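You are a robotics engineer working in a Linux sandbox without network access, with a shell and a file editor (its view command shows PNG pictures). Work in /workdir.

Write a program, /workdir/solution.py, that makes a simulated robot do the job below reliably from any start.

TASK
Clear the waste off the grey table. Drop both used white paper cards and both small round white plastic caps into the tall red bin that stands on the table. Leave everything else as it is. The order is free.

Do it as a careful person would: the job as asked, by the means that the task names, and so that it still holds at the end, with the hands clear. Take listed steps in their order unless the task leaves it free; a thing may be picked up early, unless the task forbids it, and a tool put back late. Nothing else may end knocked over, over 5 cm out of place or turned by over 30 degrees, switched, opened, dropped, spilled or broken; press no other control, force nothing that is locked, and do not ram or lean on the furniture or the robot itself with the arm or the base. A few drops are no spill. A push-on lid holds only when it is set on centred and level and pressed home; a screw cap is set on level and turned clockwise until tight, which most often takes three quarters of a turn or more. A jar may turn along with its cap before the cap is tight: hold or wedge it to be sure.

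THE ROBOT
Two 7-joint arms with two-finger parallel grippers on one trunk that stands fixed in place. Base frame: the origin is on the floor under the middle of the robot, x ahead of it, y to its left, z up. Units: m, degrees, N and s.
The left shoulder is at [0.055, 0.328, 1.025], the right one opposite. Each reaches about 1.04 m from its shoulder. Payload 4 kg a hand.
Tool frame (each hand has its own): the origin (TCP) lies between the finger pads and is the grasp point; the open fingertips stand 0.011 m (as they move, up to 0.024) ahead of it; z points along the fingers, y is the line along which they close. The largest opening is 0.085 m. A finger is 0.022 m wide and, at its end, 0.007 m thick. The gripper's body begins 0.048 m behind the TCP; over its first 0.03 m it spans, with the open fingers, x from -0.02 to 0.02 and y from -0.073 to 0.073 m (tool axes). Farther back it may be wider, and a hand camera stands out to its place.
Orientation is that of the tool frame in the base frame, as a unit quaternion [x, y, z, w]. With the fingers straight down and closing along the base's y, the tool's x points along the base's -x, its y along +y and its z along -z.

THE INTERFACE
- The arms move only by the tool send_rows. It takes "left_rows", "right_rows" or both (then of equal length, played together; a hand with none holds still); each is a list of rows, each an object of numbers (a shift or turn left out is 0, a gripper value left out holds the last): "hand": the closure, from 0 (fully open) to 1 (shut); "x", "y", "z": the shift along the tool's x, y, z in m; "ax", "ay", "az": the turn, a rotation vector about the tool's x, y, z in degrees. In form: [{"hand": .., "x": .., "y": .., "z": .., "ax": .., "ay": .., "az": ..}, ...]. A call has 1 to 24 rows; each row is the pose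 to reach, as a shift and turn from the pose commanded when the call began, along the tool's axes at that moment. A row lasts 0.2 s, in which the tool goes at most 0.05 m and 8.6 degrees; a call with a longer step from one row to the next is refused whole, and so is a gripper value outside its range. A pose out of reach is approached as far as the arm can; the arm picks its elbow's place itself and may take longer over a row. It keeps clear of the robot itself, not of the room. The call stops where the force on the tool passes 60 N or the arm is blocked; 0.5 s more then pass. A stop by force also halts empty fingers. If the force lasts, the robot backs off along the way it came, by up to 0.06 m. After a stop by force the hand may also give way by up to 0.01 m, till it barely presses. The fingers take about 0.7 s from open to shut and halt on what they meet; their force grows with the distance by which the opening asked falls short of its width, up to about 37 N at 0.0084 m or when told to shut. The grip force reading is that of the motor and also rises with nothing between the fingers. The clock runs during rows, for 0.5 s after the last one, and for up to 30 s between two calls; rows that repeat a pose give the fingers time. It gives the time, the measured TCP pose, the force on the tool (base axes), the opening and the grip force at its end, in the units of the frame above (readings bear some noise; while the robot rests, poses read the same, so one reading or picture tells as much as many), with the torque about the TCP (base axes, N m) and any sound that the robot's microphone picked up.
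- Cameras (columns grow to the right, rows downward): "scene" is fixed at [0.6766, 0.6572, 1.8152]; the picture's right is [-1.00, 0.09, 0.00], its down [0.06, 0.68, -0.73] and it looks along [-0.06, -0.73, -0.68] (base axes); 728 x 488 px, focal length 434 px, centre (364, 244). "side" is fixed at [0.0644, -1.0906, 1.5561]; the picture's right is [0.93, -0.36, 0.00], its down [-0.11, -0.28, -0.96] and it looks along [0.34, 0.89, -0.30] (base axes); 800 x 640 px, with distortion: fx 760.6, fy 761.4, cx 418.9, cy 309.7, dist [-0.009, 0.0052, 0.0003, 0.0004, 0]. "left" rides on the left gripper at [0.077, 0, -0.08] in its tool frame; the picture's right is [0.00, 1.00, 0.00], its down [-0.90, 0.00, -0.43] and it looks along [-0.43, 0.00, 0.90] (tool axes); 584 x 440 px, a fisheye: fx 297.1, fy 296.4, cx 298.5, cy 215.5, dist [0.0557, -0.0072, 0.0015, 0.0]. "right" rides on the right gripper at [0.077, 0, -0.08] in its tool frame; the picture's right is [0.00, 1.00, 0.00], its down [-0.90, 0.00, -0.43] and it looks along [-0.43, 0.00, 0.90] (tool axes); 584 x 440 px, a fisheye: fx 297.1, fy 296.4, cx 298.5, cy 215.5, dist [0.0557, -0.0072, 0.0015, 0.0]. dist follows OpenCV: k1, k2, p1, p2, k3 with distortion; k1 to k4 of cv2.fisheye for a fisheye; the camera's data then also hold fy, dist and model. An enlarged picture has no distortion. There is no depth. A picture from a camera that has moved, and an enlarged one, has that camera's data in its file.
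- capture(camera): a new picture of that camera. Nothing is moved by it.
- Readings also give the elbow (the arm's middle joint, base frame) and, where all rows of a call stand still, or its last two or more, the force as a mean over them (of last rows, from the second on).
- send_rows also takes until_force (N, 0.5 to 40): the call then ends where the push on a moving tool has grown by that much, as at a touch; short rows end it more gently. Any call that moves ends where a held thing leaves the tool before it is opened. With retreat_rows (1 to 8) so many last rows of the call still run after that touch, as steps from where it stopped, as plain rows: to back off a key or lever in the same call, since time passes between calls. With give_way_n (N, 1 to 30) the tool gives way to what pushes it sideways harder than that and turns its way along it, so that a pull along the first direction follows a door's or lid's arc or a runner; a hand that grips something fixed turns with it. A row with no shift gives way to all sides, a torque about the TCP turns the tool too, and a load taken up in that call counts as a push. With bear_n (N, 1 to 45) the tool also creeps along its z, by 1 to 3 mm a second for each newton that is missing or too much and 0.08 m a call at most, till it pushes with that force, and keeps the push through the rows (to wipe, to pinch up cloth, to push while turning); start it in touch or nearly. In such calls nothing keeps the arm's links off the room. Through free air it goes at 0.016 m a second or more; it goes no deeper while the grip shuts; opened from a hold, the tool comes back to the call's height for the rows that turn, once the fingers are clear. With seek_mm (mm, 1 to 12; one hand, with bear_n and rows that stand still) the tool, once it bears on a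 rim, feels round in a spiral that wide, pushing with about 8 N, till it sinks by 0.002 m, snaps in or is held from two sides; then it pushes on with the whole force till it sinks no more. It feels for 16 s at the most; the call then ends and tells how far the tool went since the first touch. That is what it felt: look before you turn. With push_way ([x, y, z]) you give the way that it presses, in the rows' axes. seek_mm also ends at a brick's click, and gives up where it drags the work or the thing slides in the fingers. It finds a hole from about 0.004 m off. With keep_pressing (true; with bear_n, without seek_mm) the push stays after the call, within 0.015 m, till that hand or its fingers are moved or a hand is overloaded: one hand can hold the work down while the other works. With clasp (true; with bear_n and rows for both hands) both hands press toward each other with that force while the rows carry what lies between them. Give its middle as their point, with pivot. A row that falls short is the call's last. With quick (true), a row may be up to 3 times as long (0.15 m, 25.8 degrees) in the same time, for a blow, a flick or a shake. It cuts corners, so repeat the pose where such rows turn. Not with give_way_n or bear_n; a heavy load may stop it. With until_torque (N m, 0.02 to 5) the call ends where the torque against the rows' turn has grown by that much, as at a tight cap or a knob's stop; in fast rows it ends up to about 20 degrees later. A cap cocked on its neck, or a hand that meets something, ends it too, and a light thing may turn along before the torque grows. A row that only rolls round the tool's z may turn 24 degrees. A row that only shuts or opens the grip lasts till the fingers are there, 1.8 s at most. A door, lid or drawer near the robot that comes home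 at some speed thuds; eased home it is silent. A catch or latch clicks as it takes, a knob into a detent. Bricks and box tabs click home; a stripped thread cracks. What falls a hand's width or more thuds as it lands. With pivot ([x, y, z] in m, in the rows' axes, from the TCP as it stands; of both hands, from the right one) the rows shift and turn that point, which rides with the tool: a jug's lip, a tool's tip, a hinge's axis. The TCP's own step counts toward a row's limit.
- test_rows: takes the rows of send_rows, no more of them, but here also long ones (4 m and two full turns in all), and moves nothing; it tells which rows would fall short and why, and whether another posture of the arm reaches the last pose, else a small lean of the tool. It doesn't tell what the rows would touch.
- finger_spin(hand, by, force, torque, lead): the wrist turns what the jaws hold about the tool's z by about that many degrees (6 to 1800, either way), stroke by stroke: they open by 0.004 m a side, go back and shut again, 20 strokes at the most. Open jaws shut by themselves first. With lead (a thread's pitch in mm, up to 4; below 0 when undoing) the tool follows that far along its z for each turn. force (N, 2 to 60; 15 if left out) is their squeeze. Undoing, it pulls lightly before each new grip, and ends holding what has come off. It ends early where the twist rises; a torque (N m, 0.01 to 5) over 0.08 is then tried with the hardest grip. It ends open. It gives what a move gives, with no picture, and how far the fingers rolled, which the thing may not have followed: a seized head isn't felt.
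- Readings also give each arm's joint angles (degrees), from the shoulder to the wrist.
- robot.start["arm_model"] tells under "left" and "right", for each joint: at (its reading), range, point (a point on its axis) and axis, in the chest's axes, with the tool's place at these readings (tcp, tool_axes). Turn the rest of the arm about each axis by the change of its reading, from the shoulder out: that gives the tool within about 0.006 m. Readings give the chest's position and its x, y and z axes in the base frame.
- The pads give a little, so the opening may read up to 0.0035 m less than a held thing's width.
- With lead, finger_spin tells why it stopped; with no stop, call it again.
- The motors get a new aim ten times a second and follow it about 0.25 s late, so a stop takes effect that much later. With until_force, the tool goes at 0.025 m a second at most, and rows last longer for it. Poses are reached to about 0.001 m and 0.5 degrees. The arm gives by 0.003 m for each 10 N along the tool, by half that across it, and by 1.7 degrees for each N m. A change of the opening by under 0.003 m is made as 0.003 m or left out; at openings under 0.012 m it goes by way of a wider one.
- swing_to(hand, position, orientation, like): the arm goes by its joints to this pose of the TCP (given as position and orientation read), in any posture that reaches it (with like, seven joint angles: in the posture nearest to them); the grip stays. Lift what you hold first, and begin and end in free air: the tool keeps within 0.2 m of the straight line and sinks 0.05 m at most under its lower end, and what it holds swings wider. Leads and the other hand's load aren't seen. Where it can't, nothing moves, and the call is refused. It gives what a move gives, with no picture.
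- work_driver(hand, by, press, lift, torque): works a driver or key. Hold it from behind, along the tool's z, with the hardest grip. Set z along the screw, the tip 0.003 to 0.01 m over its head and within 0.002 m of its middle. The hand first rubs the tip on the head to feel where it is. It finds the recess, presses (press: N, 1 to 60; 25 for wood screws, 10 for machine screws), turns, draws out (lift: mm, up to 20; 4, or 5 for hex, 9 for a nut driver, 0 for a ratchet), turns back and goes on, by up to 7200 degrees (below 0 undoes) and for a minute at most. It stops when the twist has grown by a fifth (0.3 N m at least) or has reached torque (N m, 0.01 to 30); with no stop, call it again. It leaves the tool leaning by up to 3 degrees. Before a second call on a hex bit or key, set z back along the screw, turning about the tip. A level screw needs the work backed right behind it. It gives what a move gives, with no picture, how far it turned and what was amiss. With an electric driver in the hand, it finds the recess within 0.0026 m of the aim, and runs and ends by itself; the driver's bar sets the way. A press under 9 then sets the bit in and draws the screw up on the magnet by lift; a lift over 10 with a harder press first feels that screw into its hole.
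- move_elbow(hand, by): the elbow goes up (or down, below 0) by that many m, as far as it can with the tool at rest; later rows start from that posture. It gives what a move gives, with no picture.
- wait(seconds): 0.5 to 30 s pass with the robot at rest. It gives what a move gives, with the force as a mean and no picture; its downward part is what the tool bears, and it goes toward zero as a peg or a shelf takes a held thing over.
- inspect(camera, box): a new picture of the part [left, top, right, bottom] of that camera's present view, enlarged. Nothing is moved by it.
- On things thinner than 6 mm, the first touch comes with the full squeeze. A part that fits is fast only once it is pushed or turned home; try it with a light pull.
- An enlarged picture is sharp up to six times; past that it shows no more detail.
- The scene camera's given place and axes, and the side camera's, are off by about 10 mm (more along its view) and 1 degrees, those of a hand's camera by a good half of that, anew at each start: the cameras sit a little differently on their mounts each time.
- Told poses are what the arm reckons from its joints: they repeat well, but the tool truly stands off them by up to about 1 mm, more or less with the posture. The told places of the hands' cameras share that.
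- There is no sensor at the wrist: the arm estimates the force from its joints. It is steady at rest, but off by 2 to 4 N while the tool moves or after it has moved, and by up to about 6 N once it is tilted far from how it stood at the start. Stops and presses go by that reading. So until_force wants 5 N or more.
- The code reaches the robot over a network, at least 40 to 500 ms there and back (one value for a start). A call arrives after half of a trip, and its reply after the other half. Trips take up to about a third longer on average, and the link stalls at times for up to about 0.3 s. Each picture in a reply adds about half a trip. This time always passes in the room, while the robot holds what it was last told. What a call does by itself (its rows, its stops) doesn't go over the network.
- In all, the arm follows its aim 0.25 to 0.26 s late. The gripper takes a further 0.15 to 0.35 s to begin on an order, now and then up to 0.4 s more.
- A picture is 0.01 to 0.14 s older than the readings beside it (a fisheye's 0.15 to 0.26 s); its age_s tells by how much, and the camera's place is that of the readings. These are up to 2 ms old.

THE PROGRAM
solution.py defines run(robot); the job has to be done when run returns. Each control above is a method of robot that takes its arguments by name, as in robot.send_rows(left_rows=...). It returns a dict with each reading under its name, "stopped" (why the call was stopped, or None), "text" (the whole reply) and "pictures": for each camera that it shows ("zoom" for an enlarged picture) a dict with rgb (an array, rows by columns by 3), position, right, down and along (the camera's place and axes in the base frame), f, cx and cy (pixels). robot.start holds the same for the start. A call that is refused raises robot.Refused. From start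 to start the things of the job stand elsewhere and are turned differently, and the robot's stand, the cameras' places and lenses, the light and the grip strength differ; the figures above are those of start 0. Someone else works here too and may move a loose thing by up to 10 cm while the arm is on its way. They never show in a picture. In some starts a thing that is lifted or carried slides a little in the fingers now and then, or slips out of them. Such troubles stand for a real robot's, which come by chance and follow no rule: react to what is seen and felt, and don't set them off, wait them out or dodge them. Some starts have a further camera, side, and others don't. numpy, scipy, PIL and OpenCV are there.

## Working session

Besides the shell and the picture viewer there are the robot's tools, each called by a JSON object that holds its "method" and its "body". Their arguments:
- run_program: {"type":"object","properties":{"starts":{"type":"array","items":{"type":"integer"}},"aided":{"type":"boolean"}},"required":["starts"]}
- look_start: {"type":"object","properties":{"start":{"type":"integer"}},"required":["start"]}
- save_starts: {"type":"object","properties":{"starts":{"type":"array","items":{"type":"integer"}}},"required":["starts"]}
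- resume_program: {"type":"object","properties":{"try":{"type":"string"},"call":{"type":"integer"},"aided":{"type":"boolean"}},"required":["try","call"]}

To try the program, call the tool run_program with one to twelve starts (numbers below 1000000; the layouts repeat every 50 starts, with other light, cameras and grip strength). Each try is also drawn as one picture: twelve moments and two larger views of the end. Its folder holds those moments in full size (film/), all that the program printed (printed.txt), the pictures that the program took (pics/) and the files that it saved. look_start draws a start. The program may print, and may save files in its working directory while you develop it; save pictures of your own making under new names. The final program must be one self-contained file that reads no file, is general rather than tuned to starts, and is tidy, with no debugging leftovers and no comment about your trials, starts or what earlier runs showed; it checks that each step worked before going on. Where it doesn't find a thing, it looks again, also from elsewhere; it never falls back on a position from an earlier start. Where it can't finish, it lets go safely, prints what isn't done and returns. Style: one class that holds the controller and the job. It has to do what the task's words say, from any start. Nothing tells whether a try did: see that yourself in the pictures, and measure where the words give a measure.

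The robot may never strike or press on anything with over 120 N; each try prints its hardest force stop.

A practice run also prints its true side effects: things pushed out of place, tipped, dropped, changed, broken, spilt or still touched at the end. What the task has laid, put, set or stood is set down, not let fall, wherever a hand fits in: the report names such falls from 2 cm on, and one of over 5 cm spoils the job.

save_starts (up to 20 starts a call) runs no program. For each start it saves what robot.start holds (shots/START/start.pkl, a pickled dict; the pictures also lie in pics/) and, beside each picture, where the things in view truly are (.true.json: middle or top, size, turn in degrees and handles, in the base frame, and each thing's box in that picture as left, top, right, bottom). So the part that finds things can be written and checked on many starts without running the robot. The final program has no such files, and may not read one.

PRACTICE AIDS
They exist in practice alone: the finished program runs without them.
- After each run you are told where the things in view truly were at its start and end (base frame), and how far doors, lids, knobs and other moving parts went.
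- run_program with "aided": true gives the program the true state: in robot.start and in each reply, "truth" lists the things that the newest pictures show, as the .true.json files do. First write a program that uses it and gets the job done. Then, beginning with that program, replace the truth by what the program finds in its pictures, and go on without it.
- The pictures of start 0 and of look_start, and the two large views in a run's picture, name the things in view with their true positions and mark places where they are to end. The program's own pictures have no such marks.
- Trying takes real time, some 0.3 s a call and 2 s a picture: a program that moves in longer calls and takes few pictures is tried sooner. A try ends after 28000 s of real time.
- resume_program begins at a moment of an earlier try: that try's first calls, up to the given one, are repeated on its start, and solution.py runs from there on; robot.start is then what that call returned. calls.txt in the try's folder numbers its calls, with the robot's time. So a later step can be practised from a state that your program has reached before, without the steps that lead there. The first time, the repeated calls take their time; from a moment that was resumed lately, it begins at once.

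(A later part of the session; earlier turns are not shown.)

{"method": "run_program", "body": {"starts": [15,17,18,20,21,22,23]}}

```text
start 15: the program ran to its end; ended at 446 s after 218 calls; force stops 0; side effects: none; picture: runs/016_start15/film.png
truly, at the start (base frame, m): blanking cap middle [0.628, -0.23, 0.85], turned -45.0 degrees; scrap bin middle [0.77, -0.034, 1.05], turned -180.0 degrees; blanking cap middle [0.492, -0.303, 0.85], turned -85.0 degrees; route card middle [0.538, 0.082, 0.841], turned 92.0 degrees; route card middle [0.507, -0.174, 0.841], turned -43.0 degrees; measuring jug middle [0.6, -0.43, 0.912], turned 20.0 degrees; rubber stamp middle [0.6, 0.236, 0.879], turned -90.0 degrees; bottle cap middle [0.77, -0.3, 1.023], turned -90.0 degrees
truly, at the end (base frame, m): blanking cap middle [0.876, 0.01, 0.863], turned 136.0 degrees; scrap bin middle [0.77, -0.034, 1.05], turned -180.0 degrees; blanking cap middle [0.699, -0.006, 0.864], turned -105.0 degrees; route card middle [0.826, -0.07, 0.848], turned 173.0 degrees; route card middle [0.784, -0.093, 0.845], turned -6.0 degrees
  [146 swing_to] REFUSED it found no way there; nothing moved
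  [147 swing_to] REFUSED it found no way there; nothing moved
  [148 swing_to] REFUSED it found no way there; nothing moved
  [170 swing_to] REFUSED it found no way there; nothing moved
  [171 swing_to] REFUSED it found no way there; nothing moved
  [175 swing_to] REFUSED it found no way there; nothing moved
take_card call=175 t=350 cpu=4.2 [[0.475, 0.08]] -> False 
search call=179 t=359 cpu=2.4  -> None [('cap', [0.662, 0.303], 0.3), ('card', [0.475, 0.08], 1.4)]
search call=215 t=435 cpu=5.1  -> None []
Dropped into the bin: 2 cards and 2 caps.

start 17: the program ran to its end; ended at 400 s after 215 calls; force stops 0; side effects: none; picture: runs/016_start17/film.png
truly, at the start (base frame, m): blanking cap middle [0.48, -0.077, 0.85], turned 130.0 degrees; scrap bin middle [0.832, -0.02, 1.05], turned 179.0 degrees; blanking cap middle [0.625, -0.193, 0.85], turned 45.0 degrees; route card middle [0.507, 0.175, 0.841], turned -17.0 degrees; route card middle [0.579, 0.041, 0.841], turned -164.0 degrees; measuring jug middle [0.6, -0.38, 0.912], turned 20.0 degrees; rubber stamp middle [0.6, 0.274, 0.879], turned -90.0 degrees; bottle cap middle [0.77, -0.25, 1.023], turned -90.0 degrees
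truly, at the end (base frame, m): blanking cap middle [0.873, -0.024, 0.854], turned 66.0 degrees; scrap bin middle [0.832, -0.02, 1.05], turned 179.0 degrees; blanking cap middle [0.784, -0.042, 0.854], turned -63.0 degrees; route card middle [0.849, -0.049, 0.866], turned -9.0 degrees; route card middle [0.788, -0.053, 0.866], turned -116.0 degrees
take_card call=109 t=200 cpu=2.9 [[0.507, 0.174]] -> False 
search call=113 t=206 cpu=2.1  -> None [('card', [0.58, 0.04], 2.0), ('card', [0.597, 0.154], 1.0)]
search call=212 t=390 cpu=4.8  -> None []
Dropped into the bin: 2 cards and 2 caps.

start 18: the program ran to its end; ended at 447 s after 234 calls; force stops 0; side effects: none; picture: runs/016_start18/film.png
truly, at the start (base frame, m): blanking cap middle [0.477, -0.254, 0.85], turned 22.0 degrees; scrap bin middle [0.855, -0.003, 1.05], turned -176.0 degrees; blanking cap middle [0.662, -0.298, 0.85], turned -153.0 degrees; route card middle [0.56, 0.125, 0.841], turned 105.0 degrees; route card middle [0.569, -0.105, 0.841], turned -34.0 degrees; measuring jug middle [0.6, -0.43, 0.912], turned 20.0 degrees; rubber stamp middle [0.639, 0.27, 0.879], turned -90.0 degrees; bottle cap middle [0.77, -0.3, 1.023], turned -90.0 degrees
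truly, at the end (base frame, m): blanking cap middle [0.841, 0.002, 0.854], turned -75.0 degrees; scrap bin middle [0.855, -0.003, 1.05], turned -175.0 degrees; blanking cap middle [0.943, 0.059, 0.854], turned 45.0 degrees; route card middle [0.8, -0.078, 0.845], turned 5.0 degrees; route card middle [0.92, -0.044, 0.846], turned 6.0 degrees
  [123 swing_to] t=235 p=[0.514, -0.017, 1.234] F=[-2.2, -4.9, 2.4] op=0.0000 thud stopped (right hand): the held thing left the tool; the commanded pose is now the measured
bin_load call=123 t=235 cpu=1.1  -> False 
search call=127 t=243 cpu=2.2  -> None [('card', [0.569, -0.107], 2.0), ('card', [0.623, 0.003], 1.0)]
search call=231 t=436 cpu=5.1  -> None []
Dropped into the bin: 2 cards and 2 caps.

start 20: the program ran to its end; ended at 412 s after 195 calls; force stops 0; side effects: none; picture: runs/016_start20/film.png
truly, at the start (base frame, m): blanking cap middle [0.447, -0.711, 0.85], turned 113.0 degrees; scrap bin middle [0.689, -0.631, 1.05], turned 135.0 degrees; blanking cap middle [0.322, -0.597, 0.85], turned 38.0 degrees; route card middle [0.567, -0.38, 0.841], turned -155.0 degrees; route card middle [0.436, -0.336, 0.841], turned -144.0 degrees; measuring jug middle [0.156, -0.764, 0.912], turned -25.0 degrees; bottle cap middle [0.368, -0.792, 1.023], turned -135.0 degrees; gear oil bottle middle [0.368, -0.792, 0.934], turned -135.0 degrees; rusty washer middle [0.005, -0.928, 0.845], turned 135.0 degrees; scrap tin middle [-0.014, -0.933, 0.865], turned 135.0 degrees; rusty washer middle [-0.028, -0.919, 0.845], turned 135.0 degrees
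truly, at the end (base frame, m): blanking cap middle [0.69, -0.627, 0.854], turned -14.0 degrees; scrap bin middle [0.689, -0.631, 1.05], turned 135.0 degrees; blanking cap middle [0.775, -0.583, 0.864], turned -14.0 degrees; route card middle [0.604, -0.627, 0.845], turned -127.0 degrees; route card middle [0.687, -0.704, 0.845], turned -169.0 degrees; measuring jug middle [0.156, -0.764, 0.912], turned -25.0 degrees; bottle cap middle [0.368, -0.792, 1.023], turned -135.0 degrees; gear oil bottle middle [0.368, -0.792, 0.934], turned -135.0 degrees; scrap tin middle [-0.014, -0.933, 0.865], turned 135.0 degrees
search call=194 t=406 cpu=4.9  -> None [('card', [0.335, -0.827], 0.0)]
Dropped into the bin: 2 cards and 2 caps.

start 21: the program ran to its end; ended at 425 s after 206 calls; force stops 0; side effects: none; picture: runs/016_start21/film.png
truly, at the start (base frame, m): blanking cap middle [0.276, -0.883, 0.85], turned -57.0 degrees; scrap bin middle [0.6, -0.655, 1.05], turned -136.0 degrees; blanking cap middle [0.236, -0.716, 0.85], turned 28.0 degrees; route card middle [0.494, -0.326, 0.841], turned 104.0 degrees; route card middle [0.27, -0.574, 0.841], turned 9.0 degrees; bottle cap middle [0.332, -0.827, 1.023], turned -135.0 degrees; measuring jug middle [0.12, -0.799, 0.912], turned -25.0 degrees; gear oil bottle middle [0.332, -0.827, 0.934], turned -135.0 degrees
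truly, at the end (base frame, m): blanking cap middle [0.659, -0.62, 0.854], turned 160.0 degrees; scrap bin middle [0.6, -0.655, 1.05], turned -136.0 degrees; blanking cap middle [0.722, -0.677, 0.863], turned 126.0 degrees; route card middle [0.556, -0.686, 0.845], turned -176.0 degrees; route card middle [0.486, -0.652, 0.882], turned 3.0 degrees; measuring jug middle [0.12, -0.799, 0.912], turned -25.0 degrees; bottle cap middle [0.332, -0.827, 1.023], turned -135.0 degrees; gear oil bottle middle [0.332, -0.827, 0.934], turned -135.0 degrees
take_cap call=82 t=173 cpu=1.2 [[0.276, -0.884]] -> False 
search call=204 t=418 cpu=5.0  -> None []
Dropped into the bin: 2 cards and 2 caps.

start 22: the program ran to its end; ended at 389 s after 200 calls; force stops 0; side effects: none; picture: runs/016_start22/film.png
truly, at the start (base frame, m): blanking cap middle [0.213, -0.579, 0.85], turned -66.0 degrees; scrap bin middle [0.547, -0.571, 1.05], turned 50.0 degrees; blanking cap middle [0.31, -0.659, 0.85], turned 16.0 degrees; route card middle [0.473, -0.305, 0.841], turned -161.0 degrees; route card middle [0.295, -0.496, 0.841], turned 64.0 degrees; measuring jug middle [0.156, -0.764, 0.912], turned -25.0 degrees; bottle cap middle [0.368, -0.792, 1.023], turned -135.0 degrees; gear oil bottle middle [0.368, -0.792, 0.934], turned -135.0 degrees; rusty washer middle [0.005, -0.928, 0.845], turned 135.0 degrees; scrap tin middle [-0.014, -0.933, 0.865], turned 135.0 degrees; rusty washer middle [-0.028, -0.919, 0.845], turned 135.0 degrees
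truly, at the end (base frame, m): blanking cap middle [0.615, -0.499, 0.854], turned -167.0 degrees; scrap bin middle [0.547, -0.571, 1.05], turned 50.0 degrees; blanking cap middle [0.682, -0.57, 0.854], turned -136.0 degrees; route card middle [0.54, -0.636, 0.845], turned -77.0 degrees; route card middle [0.508, -0.535, 0.847], turned 122.0 degrees; measuring jug middle [0.156, -0.764, 0.912], turned -25.0 degrees; bottle cap middle [0.368, -0.792, 1.023], turned -135.0 degrees; gear oil bottle middle [0.368, -0.792, 0.934], turned -135.0 degrees; rusty washer middle [0.005, -0.928, 0.845], turned 135.0 degrees; scrap tin middle [-0.014, -0.933, 0.865], turned 135.0 degrees; rusty washer middle [-0.028, -0.919, 0.845], turned 135.0 degrees
search call=197 t=380 cpu=5.4  -> None [('card', [0.919, -0.262], 0.2), ('card', [0.404, -1.002], 0.0)]
Dropped into the bin: 2 cards and 2 caps.

start 23: the program ran to its end; ended at 381 s after 200 calls; force stops 0; side effects: none; picture: runs/016_start23/film.png
truly, at the start (base frame, m): blanking cap middle [0.595, -0.081, 0.85], turned 115.0 degrees; scrap bin middle [0.85, 0.069, 1.05], turned 81.0 degrees; blanking cap middle [0.785, -0.191, 0.85], turned 7.0 degrees; route card middle [0.53, 0.221, 0.841], turned -136.0 degrees; route card middle [0.567, 0.054, 0.841], turned 69.0 degrees; measuring jug middle [0.6, -0.43, 0.912], turned 20.0 degrees; rubber stamp middle [0.6, 0.368, 0.879], turned -90.0 degrees; bottle cap middle [0.77, -0.3, 1.023], turned -90.0 degrees
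truly, at the end (base frame, m): blanking cap middle [0.91, 0.154, 0.864], turned 56.0 degrees; scrap bin middle [0.85, 0.069, 1.05], turned 81.0 degrees; blanking cap middle [0.865, 0.066, 0.854], turned -108.0 degrees; route card middle [0.816, 0.12, 0.846], turned -164.0 degrees; route card middle [0.762, 0.021, 0.845], turned 80.0 degrees
take_card call=95 t=168 cpu=0.6 [[0.531, 0.224]] -> None 
take_card call=139 t=254 cpu=0.4 [[0.531, 0.224]] -> None 
search call=198 t=373 cpu=4.4  -> None []
Dropped into the bin: 2 cards and 2 caps.
```

```bash
cd /workdir && wc -l parts/*.py && ls runs | tail -30
```

```text
   207 parts/a_geometry.py
   117 parts/b_kinematics.py
    78 parts/c_planning.py
   128 parts/d_motion.py
   215 parts/e_seeing.py
   163 parts/f_cards.py
   223 parts/g_things.py
   262 parts/h_survey.py
   103 parts/i_caps.py
   156 parts/j_cards.py
   106 parts/k_carry.py
    78 parts/l_job.py
  1836 total
008_start7
009_start0
009_start1
009_start2
009_start4
009_start6
009_start7
010_start1
010_start10
010_start8
010_start9
011_start1
011_start11
011_start12
011_start14
012_start11
013_start11
014_start11
015_start1
015_start11
015_start13
015_start16
015_start19
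016_start15
016_start17
016_start18
016_start20
016_start21
016_start22
016_start23
```

```bash
cd /workdir && cat parts/a_geometry.py parts/b_kinematics.py parts/c_planning.py
```

```text
"""Clears two paper cards and two plastic caps off a table into the tall red bin on it.

The table is surveyed with the hand cameras and every move is planned against what was seen.
A cap is pinched from above.  A card is drawn part way over the table's edge and then taken by
its faces.  Each thing is looked at again before it is touched, and the table is surveyed until
nothing is left on it.
"""
import cv2
import numpy as np
from scipy import ndimage, optimize
from scipy.spatial import cKDTree
from scipy.spatial.transform import Rotation

UP = np.array([0.0, 0.0, 1.0])

# How many cards there are to clear away, and how many caps.
PIECES = 2
# How often one piece is tried at the most, and how many goes there are in all.
MOST_TRIES, MOST_ROUNDS = 5, 30

# Sizes of the things, in m.
CARD_HALF = np.array([0.0635, 0.038])
CARD_THICKNESS = 0.0015
TABLE_LENGTH, TABLE_DEPTH = 1.2, 0.6
CAP_RADIUS, CAP_RIM, CAP_HEIGHT = 0.022, 0.018, 0.02
BIN_HEIGHT, BIN_HALF_TOP, BIN_HALF_FOOT, BIN_CORNER = 0.42, 0.15, 0.122, 0.025
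BOTTLE_RADIUS, BOTTLE_HEIGHT = 0.034, 0.191
JUG_RADIUS, JUG_FOOT, JUG_HEIGHT, JUG_HANDLE = 0.06, 0.048, 0.145, 0.09
# Outlines of the round things: heights, and the radius at each.
BOTTLE_SHAPE = ((0.0, 0.13, 0.168, BOTTLE_HEIGHT), (BOTTLE_RADIUS, BOTTLE_RADIUS, 0.018, 0.018))
JUG_SHAPE = ((0.0, JUG_HEIGHT), (JUG_FOOT, JUG_RADIUS))

# Grips across a cap, a roomy and a tight one: the opening, and the gap kept to other things.
CAP_GRIPS = ((0.066, 0.015), (0.056, 0.008))
# A card is pinched with the fingers this far open, their tips this far outside the table's edge.
PINCH_OPENING, EDGE_GAP = 0.035, 0.007

# Gaps kept while travelling: hand to table, fingers to table, arm to things, arm to robot.
TRAVEL_GAPS = np.array([0.04, 0.035, 0.04, 0.025])
JOINT_WEIGHTS = np.array([1.0, 1.0, 0.8, 0.8, 0.5, 0.5, 0.25])

# The arm as balls: link, centre in the frame of the link's joint (arm stretched upward, y toward
# the robot's outer side), radius.
ARM_BALLS = [
    (0, 0, -0.005, 0.05, 0.05), (0, 0, -0.025, 0.128, 0.052),
    (1, 0, 0.025, 0.0, 0.052), (1, 0, 0.03, 0.06, 0.043), (1, 0, 0.022, 0.12, 0.045), (1, 0, 0.008, 0.18, 0.048),
    (2, 0, 0.0, 0.02, 0.048), (2, 0, 0.012, 0.08, 0.046), (2, 0, 0.02, 0.14, 0.043), (2, 0, 0.02, 0.21, 0.052),
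    (3, 0, -0.025, 0.0, 0.052), (3, 0, -0.03, 0.06, 0.041), (3, 0, -0.022, 0.12, 0.039), (3, 0, -0.008, 0.18, 0.04),
    (4, 0, 0.0, 0.02, 0.04), (4, 0, 0.018, 0.06, 0.04), (4, 0, 0.028, 0.106, 0.042),
    (5, 0, -0.028, 0.0, 0.042), (5, 0, -0.018, 0.045, 0.04), (5, 0, 0.0, 0.085, 0.04),
]
# The hand without its fingers, in the tool frame: centre, radius.
HAND_BALLS = [
    (0, 0, -0.185, 0.041), (0, 0, -0.148, 0.041), (0, 0, -0.112, 0.041), (0, -0.014, -0.078, 0.028),
    (0, 0.014, -0.078, 0.028),
    (-0.04, 0, -0.135, 0.021), (-0.04, 0, -0.105, 0.021), (0.058, 0, -0.105, 0.016), (0.083, 0, -0.092, 0.021),
    (0.062, -0.03, -0.147, 0.022), (0.062, 0, -0.147, 0.024), (0.062, 0.03, -0.147, 0.022),
]


def unit(v):
    v = np.asarray(v, float)
    return v / np.linalg.norm(v, axis=-1, keepdims=True)


def wrap(angle, period=2 * np.pi):
    return (angle + period / 2) % period - period / 2


def heading(angle):
    """Level unit vectors for angles about the vertical."""
    angle = np.asarray(angle, float)
    return np.stack([np.cos(angle), np.sin(angle), np.zeros_like(angle)], -1)


def turn_about(axis, angle):
    """Rotation matrices about a coordinate axis (0, 1 or 2), for an array of angles."""
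    angle = np.asarray(angle, float)
    i, j = (axis + 1) % 3, (axis + 2) % 3
    m = np.zeros(angle.shape + (3, 3))
    m[..., axis, axis] = 1
    m[..., i, i] = m[..., j, j] = np.cos(angle)
    m[..., j, i] = np.sin(angle)
    m[..., i, j] = -m[..., j, i]
    return m


def tool_frame(z, x):
    """Tool axes, as columns, with the fingers along z and the camera's side as near x as can be."""
    z, x = np.broadcast_arrays(unit(z), np.asarray(x, float))
    y = unit(np.cross(z, x))
    return np.stack([np.cross(y, z), y, z], -1)


def product(*lists):
    """All combinations of the lists' values, one flat array for each list."""
    return [g.ravel() for g in np.meshgrid(*lists, indexing="ij")]


def joint_distance(a, b):
    return np.linalg.norm((a - b) * JOINT_WEIGHTS, axis=-1)


def finger_reach(opening):
    """How far the fingertips stand ahead of the TCP."""
    return 0.0246 - 0.0133 * (opening / 0.085) ** 3


def finger_balls(opening):
    tip, half = finger_reach(opening), opening / 2
    knuckle = 0.045 + 0.012 * opening / 0.085
    balls = []
    for side in (-1, 1):
        for x in (-0.006, 0.006):
            balls += [(x, side * (half + 0.0035), tip - back, 0.0055) for back in (0.0055, 0.016)]
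        balls += [(0, side * (half + 0.007), tip - 0.03, 0.013), (0, side * (half + 0.014), tip - 0.048, 0.018),
                  (0, side * (half + 0.014 + knuckle) / 2, -0.052, 0.02), (0, side * knuckle, -0.078, 0.02)]
    return balls


def box_distance(points, low, high):
    d = np.maximum(np.asarray(low) - points, points - np.asarray(high))
    return np.linalg.norm(np.maximum(d, 0), axis=-1) + np.minimum(d.max(-1), 0)


def segment_distance(points, a, b):
    a, b = np.asarray(a, float), np.asarray(b, float)
    share = np.clip((points - a) @ (b - a) / max((b - a) @ (b - a), 1e-12), 0, 1)
    return np.linalg.norm(points - a - share[..., None] * (b - a), axis=-1)


def unblocked(directions, centres, radii):
    """Which sight lines from the origin miss all the balls, other than those right at the origin."""
    span = np.linalg.norm(centres, axis=1)
    apart = span > 0.05
    return (directions @ unit(centres[apart]).T < np.sqrt(np.maximum(1 - (radii / span)[apart] ** 2, 0))).all(-1)


def card_border(long_count, short_count):
    """Points along a card's four sides, in its own frame, and the sides' outward directions."""
    points, normals = [], []
    for axis, count in ((1, long_count), (0, short_count)):
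        for sign in (1, -1):
            normal = sign * np.eye(3)[axis]
            for share in (np.arange(count) + 0.5) / count * 1.8 - 0.9:
                points.append(normal * CARD_HALF[axis] + np.eye(3)[1 - axis] * share * CARD_HALF[1 - axis])
                normals.append(normal)
    return np.array(points), np.array(normals)


def project(picture, points):
    """Pixels (column, row) of base-frame points, and whether they fall inside the picture."""
    d = np.asarray(points, float) - picture["position"]
    x, y, z = d @ picture["right"], d @ picture["down"], d @ picture["along"]
    k = picture.get("dist")
    if picture.get("model") == "fisheye":
        r = np.maximum(np.hypot(x, y), 1e-9)
        t = np.arctan2(r, z)
        t2 = t * t
        scale = t * (1 + t2 * (k[0] + t2 * (k[1] + t2 * (k[2] + t2 * k[3])))) / r
        x, y, ahead = x * scale, y * scale, t < 1.02
    else:
        ahead = z > 0.02
        x, y = x / np.maximum(z, 0.02), y / np.maximum(z, 0.02)
        if k is not None:
            r2 = np.minimum(x * x + y * y, 2.0)
            scale = 1 + r2 * (k[0] + r2 * (k[1] + r2 * k[4]))
            x, y = (x * scale + 2 * k[2] * x * y + k[3] * (r2 + 2 * x * x),
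                    y * scale + 2 * k[3] * x * y + k[2] * (r2 + 2 * y * y))
    u, v = picture["cx"] + picture["f"] * x, picture["cy"] + picture.get("fy", picture["f"]) * y
    rows, columns = picture["rgb"].shape[:2]
    return np.stack([u, v], -1), ahead & (u >= 1) & (u <= columns - 2) & (v >= 1) & (v <= rows - 2)


def rays(picture, pixels):
    """Unit directions in the base frame through pixels (column, row)."""
    pixels = np.asarray(pixels, float)
    x = (pixels[..., 0] - picture["cx"]) / picture["f"]
    y = (pixels[..., 1] - picture["cy"]) / picture.get("fy", picture["f"])
    k, z = picture.get("dist"), np.ones_like(x)
    if picture.get("model") == "fisheye":
        r = np.maximum(np.hypot(x, y), 1e-9)
        t = r
        for _ in range(6):
            t2 = t * t
            t = r / (1 + t2 * (k[0] + t2 * (k[1] + t2 * (k[2] + t2 * k[3]))))
        x, y, z = x * np.sin(t) / r, y * np.sin(t) / r, np.cos(t)
    elif k is not None:
        r2 = x * x + y * y
        scale = 1 + r2 * (k[0] + r2 * (k[1] + r2 * k[4]))
        x, y = x / scale, y / scale
    return unit(x[..., None] * picture["right"] + y[..., None] * picture["down"] + z[..., None] * picture["along"])


def on_level(picture, pixels, height):
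    """Where the rays through pixels meet the level plane at that height."""
    d = rays(picture, pixels)
    return picture["position"] + d * ((height - picture["position"][2]) / np.minimum(d[..., 2], -1e-3))[..., None]


def sample(image, pixels):
    """Bilinear samples of an image at an array of pixels (column, row)."""
    flat = np.asarray(pixels, np.float32).reshape(-1, 2)
    padded = np.pad(flat, ((0, -len(flat) % 512), (0, 0))).reshape(-1, 512, 2)
    values = cv2.remap(image, padded, None, cv2.INTER_LINEAR, borderMode=cv2.BORDER_REPLICATE)
    return values.reshape((-1,) + image.shape[2:])[:len(flat)].reshape(np.shape(pixels)[:-1] + image.shape[2:])


class TableClearer:
    """The controller and the job."""

    def __init__(self, robot):
        self.robot = robot
        self.reading = dict(robot.start)
        self.random = np.random.default_rng(0)
        self.views = []
        self.mounts = {"left": np.zeros(6), "right": np.zeros(6)}
        self.aim_doubt = {"left": 0.015, "right": 0.015}
        self.height_doubt = 0.03
        self.surveyed = self.felt = False
        self.bin = self.bin_view = self.table = None
        self.tall_things, self.fixed_points, self.low_things = [], np.zeros((0, 3)), None
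        self.things = []
        self.loads = {"left": [], "right": []}
        self.way_back = None
        self.hand = "right"
        self.binned = {"cap": 0, "card": 0}
        self.arms = {hand: self.arm_model(hand) for hand in ("left", "right")}

    # ------------------------------------------------------------------ kinematics

    def arm_model(self, hand):
        """The arm's chain with all joints at zero, when it stands stretched upward."""
        told = self.robot.start["arm_model"][hand]
        points, axes = np.array(told["point"] + [told["tcp"]]), unit(told["axis"])
        tool = np.array(told["tool_axes"]).T
        for i, angle in enumerate(np.radians(told["at"])):
            back = Rotation.from_rotvec(-angle * axes[i]).as_matrix()
            points[i + 1:] = (points[i + 1:] - points[i]) @ back.T + points[i]
            axes[i + 1:], tool = axes[i + 1:] @ back.T, back @ tool
        points += self.robot.start["chest position"]
        balls = np.array(ARM_BALLS)
        balls[:, 2] *= np.sign(points[0, 1])
        return {"points": points, "steps": np.diff(points, axis=0), "signs": np.sign(axes.sum(1)),
                "tool": Rotation.from_matrix(tool).as_matrix(), "range": np.radians(told["range"]), "balls": balls}

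    def chain(self, hand, q):
        """Axes and origins of the seven joints' frames and of the tool, for rows of joint angles."""
        arm = self.arms[hand]
        q = np.atleast_2d(q) * arm["signs"]
        axes, origins = np.empty((len(q), 8, 3, 3)), np.empty((len(q), 8, 3))
        frame, origins[:, 0] = np.eye(3), arm["points"][0]
        for i in range(7):
            axes[:, i] = frame = frame @ turn_about(1 if i % 2 else 2, q[:, i])
            origins[:, i + 1] = origins[:, i] + frame @ arm["steps"][i]
        axes[:, 7] = frame @ arm["tool"]
        return axes, origins

    def converge(self, hand, q, position, frame=None, rounds=4):
        """The least change of the joint angles that brings the tool to the poses, and whether it got there."""
        arm, q = self.arms[hand], np.array(np.atleast_2d(q))
        size = 3 if frame is None else 6
        for done in range(rounds + 1):
            axes, origins = self.chain(hand, q)
            error = position - origins[:, 7]
            if frame is not None:
                error = np.concatenate([error, 0.5 * np.cross(axes[:, 7], frame, axis=-2).sum(-1)], 1)
            if done == rounds:
                break
            spin = np.stack([axes[:, i, :, 1 if i % 2 else 2] for i in range(7)], 1) * arm["signs"][:, None]
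            jacobian = np.concatenate([np.cross(spin, origins[:, 7:] - origins[:, :7]), spin], 2)[..., :size]
            normal = jacobian.transpose(0, 2, 1) @ jacobian + 1e-5 * np.eye(size)
            q += np.clip((jacobian @ np.linalg.solve(normal, error[..., None]))[..., 0], -0.3, 0.3)
        return q, np.abs(error).max(1) < 1e-3

    def limit_room(self, hand, q):
        limits = self.arms[hand]["range"]
        return np.minimum(q - limits[:, 0], limits[:, 1] - q).min(-1)

    def postures(self, hand, positions, frames, swivels=16):
        """Joint angles that reach the poses, for elbow places all round, and the pose that each one reaches."""
        arm = self.arms[hand]
        positions, frames = np.broadcast_arrays(np.reshape(positions, (-1, 3, 1)), np.reshape(frames, (-1, 3, 3)))
        positions, heights = positions[..., 0], arm["points"][:, 2]
        upper, fore = heights[3] - heights[1], heights[5] - heights[3]
        span = positions - (heights[7] - heights[5]) * frames[:, :, 2] - [*arm["points"][0, :2], heights[1]]
        bend = ((span ** 2).sum(1) - upper ** 2 - fore ** 2) / (2 * upper * fore)
        index, swivel, shoulder_way, wrist_way = product(
            np.flatnonzero((bend > -0.8) & (bend < 0.95)), np.arange(swivels) * 2 * np.pi / swivels, (1, -1), (1, -1))
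        span, elbow = span[index], np.arccos(bend[index])
        lean = np.arctan2(fore * np.sin(elbow), upper + fore * np.cos(elbow))
        upper_axes = (turn_about(2, np.arctan2(span[:, 1], span[:, 0]))
                      @ turn_about(1, np.arctan2(np.hypot(span[:, 0], span[:, 1]), span[:, 2]))
                      @ turn_about(2, swivel) @ turn_about(1, -lean))
        wrist = (upper_axes @ turn_about(1, elbow)).transpose(0, 2, 1) @ frames[index] @ arm["tool"].T

        def three_angles(m, way):
            return [np.arctan2(way * m[:, 1, 2], way * m[:, 0, 2]), way * np.arccos(np.clip(m[:, 2, 2], -1, 1)),
                    np.arctan2(way * m[:, 2, 1], -way * m[:, 2, 0])]

        q = np.stack(three_angles(upper_axes, shoulder_way) + [elbow] + three_angles(wrist, wrist_way), 1)
        q *= arm["signs"]
        keep = self.limit_room(hand, q) > 0.04
        q, index = q[keep], index[keep]
        q, there = self.converge(hand, q, positions[index], frames[index], 3)
        keep = there & (self.limit_room(hand, q) > 0.07)
        return q[keep], index[keep]

    def balls(self, hand, q, opening):
        """Centres of the balls that stand for the arm, for rows of joint angles, and their radii and links."""
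        axes, origins = self.chain(hand, q)
        on_tool = np.array(HAND_BALLS + finger_balls(opening) + self.loads[hand])
        balls = np.vstack([self.arms[hand]["balls"], np.column_stack([np.full(len(on_tool), 7), on_tool])])
        links = balls[:, 0].astype(int)
        centres = np.concatenate([origins[:, [i]] + balls[links == i, 1:4] @ axes[:, i].transpose(0, 2, 1)
                                  for i in np.unique(links)], 1)
        return centres, balls[:, 4], links

    def joints(self, hand):
        return np.radians(self.reading[hand + "_joint angles"])

    def pose(self, hand):
        return (np.array(self.reading[hand + "_position"]),
                Rotation.from_quat(self.reading[hand + "_orientation"]).as_matrix())

    # ------------------------------------------------------------------ clearance

    def on_table(self, points):
        """Points in the table's frame: inward from its front edge, leftward along it, up from its top."""
        return (points - self.table["origin"]) @ self.table["axes"]

    def from_table(self, points):
        return np.asarray(points, float) @ self.table["axes"].T + self.table["origin"]

    def bin_distance(self, points):
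        """Distance to the bin, which counts as solid except for the upper part of its hollow."""
        p = (points - self.bin["foot"]) @ turn_about(2, self.bin["yaw"])
        z = p[..., 2]
        half = BIN_HALF_FOOT + (BIN_HALF_TOP - BIN_HALF_FOOT) * np.clip(z / BIN_HEIGHT, 0, 1)
        a, b = np.abs(p[..., 0]) - half + BIN_CORNER, np.abs(p[..., 1]) - half + BIN_CORNER
        side = np.hypot(np.maximum(a, 0), np.maximum(b, 0)) + np.minimum(np.maximum(a, b), 0) - BIN_CORNER
        wall = np.hypot(np.maximum(np.maximum(side, -side - 0.015), 0), np.maximum(z - BIN_HEIGHT, 0))
        return np.where(side < 0, np.minimum(wall, np.maximum(z - 0.6 * BIN_HEIGHT, 0)), wall)

    def table_distance(self, points):
        p = self.on_table(points)
        right, left = self.table["ends"]
        slab = box_distance(p, (0, right, -0.03), (TABLE_DEPTH, left, 0))
        legs = np.maximum(np.hypot(p[..., 0] - 0.05, np.minimum(p[..., 1] - right, left - p[..., 1]) - 0.05) - 0.04,
                          p[..., 2] + 0.03)
        return np.minimum(slab, legs)

    def thing_distance(self, points):
        """Distance to the bin, to what else stands on the table, and to the room behind and beside it."""
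        p = self.on_table(points)
        right, left = self.table["ends"]
        gap = np.minimum(TABLE_DEPTH - p[..., 0], self.bin_distance(points) - (0.0 if self.surveyed else 0.03))
        gap = np.minimum(gap, np.hypot(np.maximum(p[..., 1] - right, 0), np.maximum(-p[..., 0] - 0.05, 0)))
        gap = np.minimum(gap, left + 0.3 - p[..., 1])
        if not self.surveyed:
            gap = np.minimum(gap, box_distance(p, (0.03, right, 0), (TABLE_DEPTH, left, BOTTLE_HEIGHT)))
        for centre, heights, radii in self.tall_things:
            side = np.hypot(points[..., 0] - centre[0], points[..., 1] - centre[1]) - np.interp(p[..., 2], heights, radii)
            gap = np.minimum(gap, np.hypot(np.maximum(side, 0), np.maximum(p[..., 2] - heights[-1], 0)))
        if self.low_things is not None:
            low = p[..., 2] < 0.24
            gap[low] = np.minimum(gap[low], self.low_things.query(points[low], distance_upper_bound=0.1)[0] - 0.005)
        return gap

    def robot_clearance(self, hand, centres, radii, links):
        """Least gap between the arm and the robot's stand, its other arm and its own upper part."""
        far, outer = links >= 2, links >= 4
        c, r = centres[:, far], radii[far]
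        gap = np.minimum(box_distance(c, (-0.11, -0.48, 0.0), (0.165, 0.48, 0.74)), c[..., 0] + 0.3)
        gap = np.minimum(gap, segment_distance(c, (-0.035, 0, 0.74), (-0.035, 0, 1.6)) - 0.03)
        gap = np.minimum(gap, box_distance(c, (-0.08, -0.1, 1.52), (0.09, 0.1, 1.68)))
        for arm in self.arms.values():
            gap = np.minimum(gap, segment_distance(c, [*arm["points"][0, :2], 0.74], arm["points"][0]) - 0.05)
        gap = (gap - r).min(1)

        def pairs(a, ra, b, rb):
            squares = (a ** 2).sum(-1)[..., None] + (b ** 2).sum(-1)[:, None] - 2 * a @ b.transpose(0, 2, 1)
            return (np.sqrt(np.maximum(squares, 0)) - ra[:, None] - rb).min((1, 2))

        other = "left" if hand == "right" else "right"
        others, other_radii, _ = self.balls(other, self.joints(other), self.reading[other + "_opening"])
        big, other_big = radii > 0.017, other_radii > 0.017
        near = pairs(centres[:, far & big], radii[far & big], others[:, other_big], other_radii[other_big])
        own = pairs(centres[:, outer & big], radii[outer & big], centres[:, links <= 2], radii[links <= 2])
        return np.minimum(gap, np.minimum(near - 0.025, own))

    def clearances(self, hand, q, opening):
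        """For rows of joint angles, the least gaps: hand to table, fingers to table, to things, to the robot."""
        q, out = np.atleast_2d(q), []
        for part in np.array_split(q, len(q) // 1000 + 1):
            centres, radii, links = self.balls(hand, part, opening)
            far, fingers = links >= 2, radii < 0.015
            table = self.table_distance(centres) - radii
            out.append(np.stack([table[:, far & ~fingers].min(1), table[:, fingers].min(1),
                                 (self.thing_distance(centres[:, far]) - radii[far]).min(1),
                                 self.robot_clearance(hand, centres, radii, links)], 1))
        return np.concatenate(out)
```

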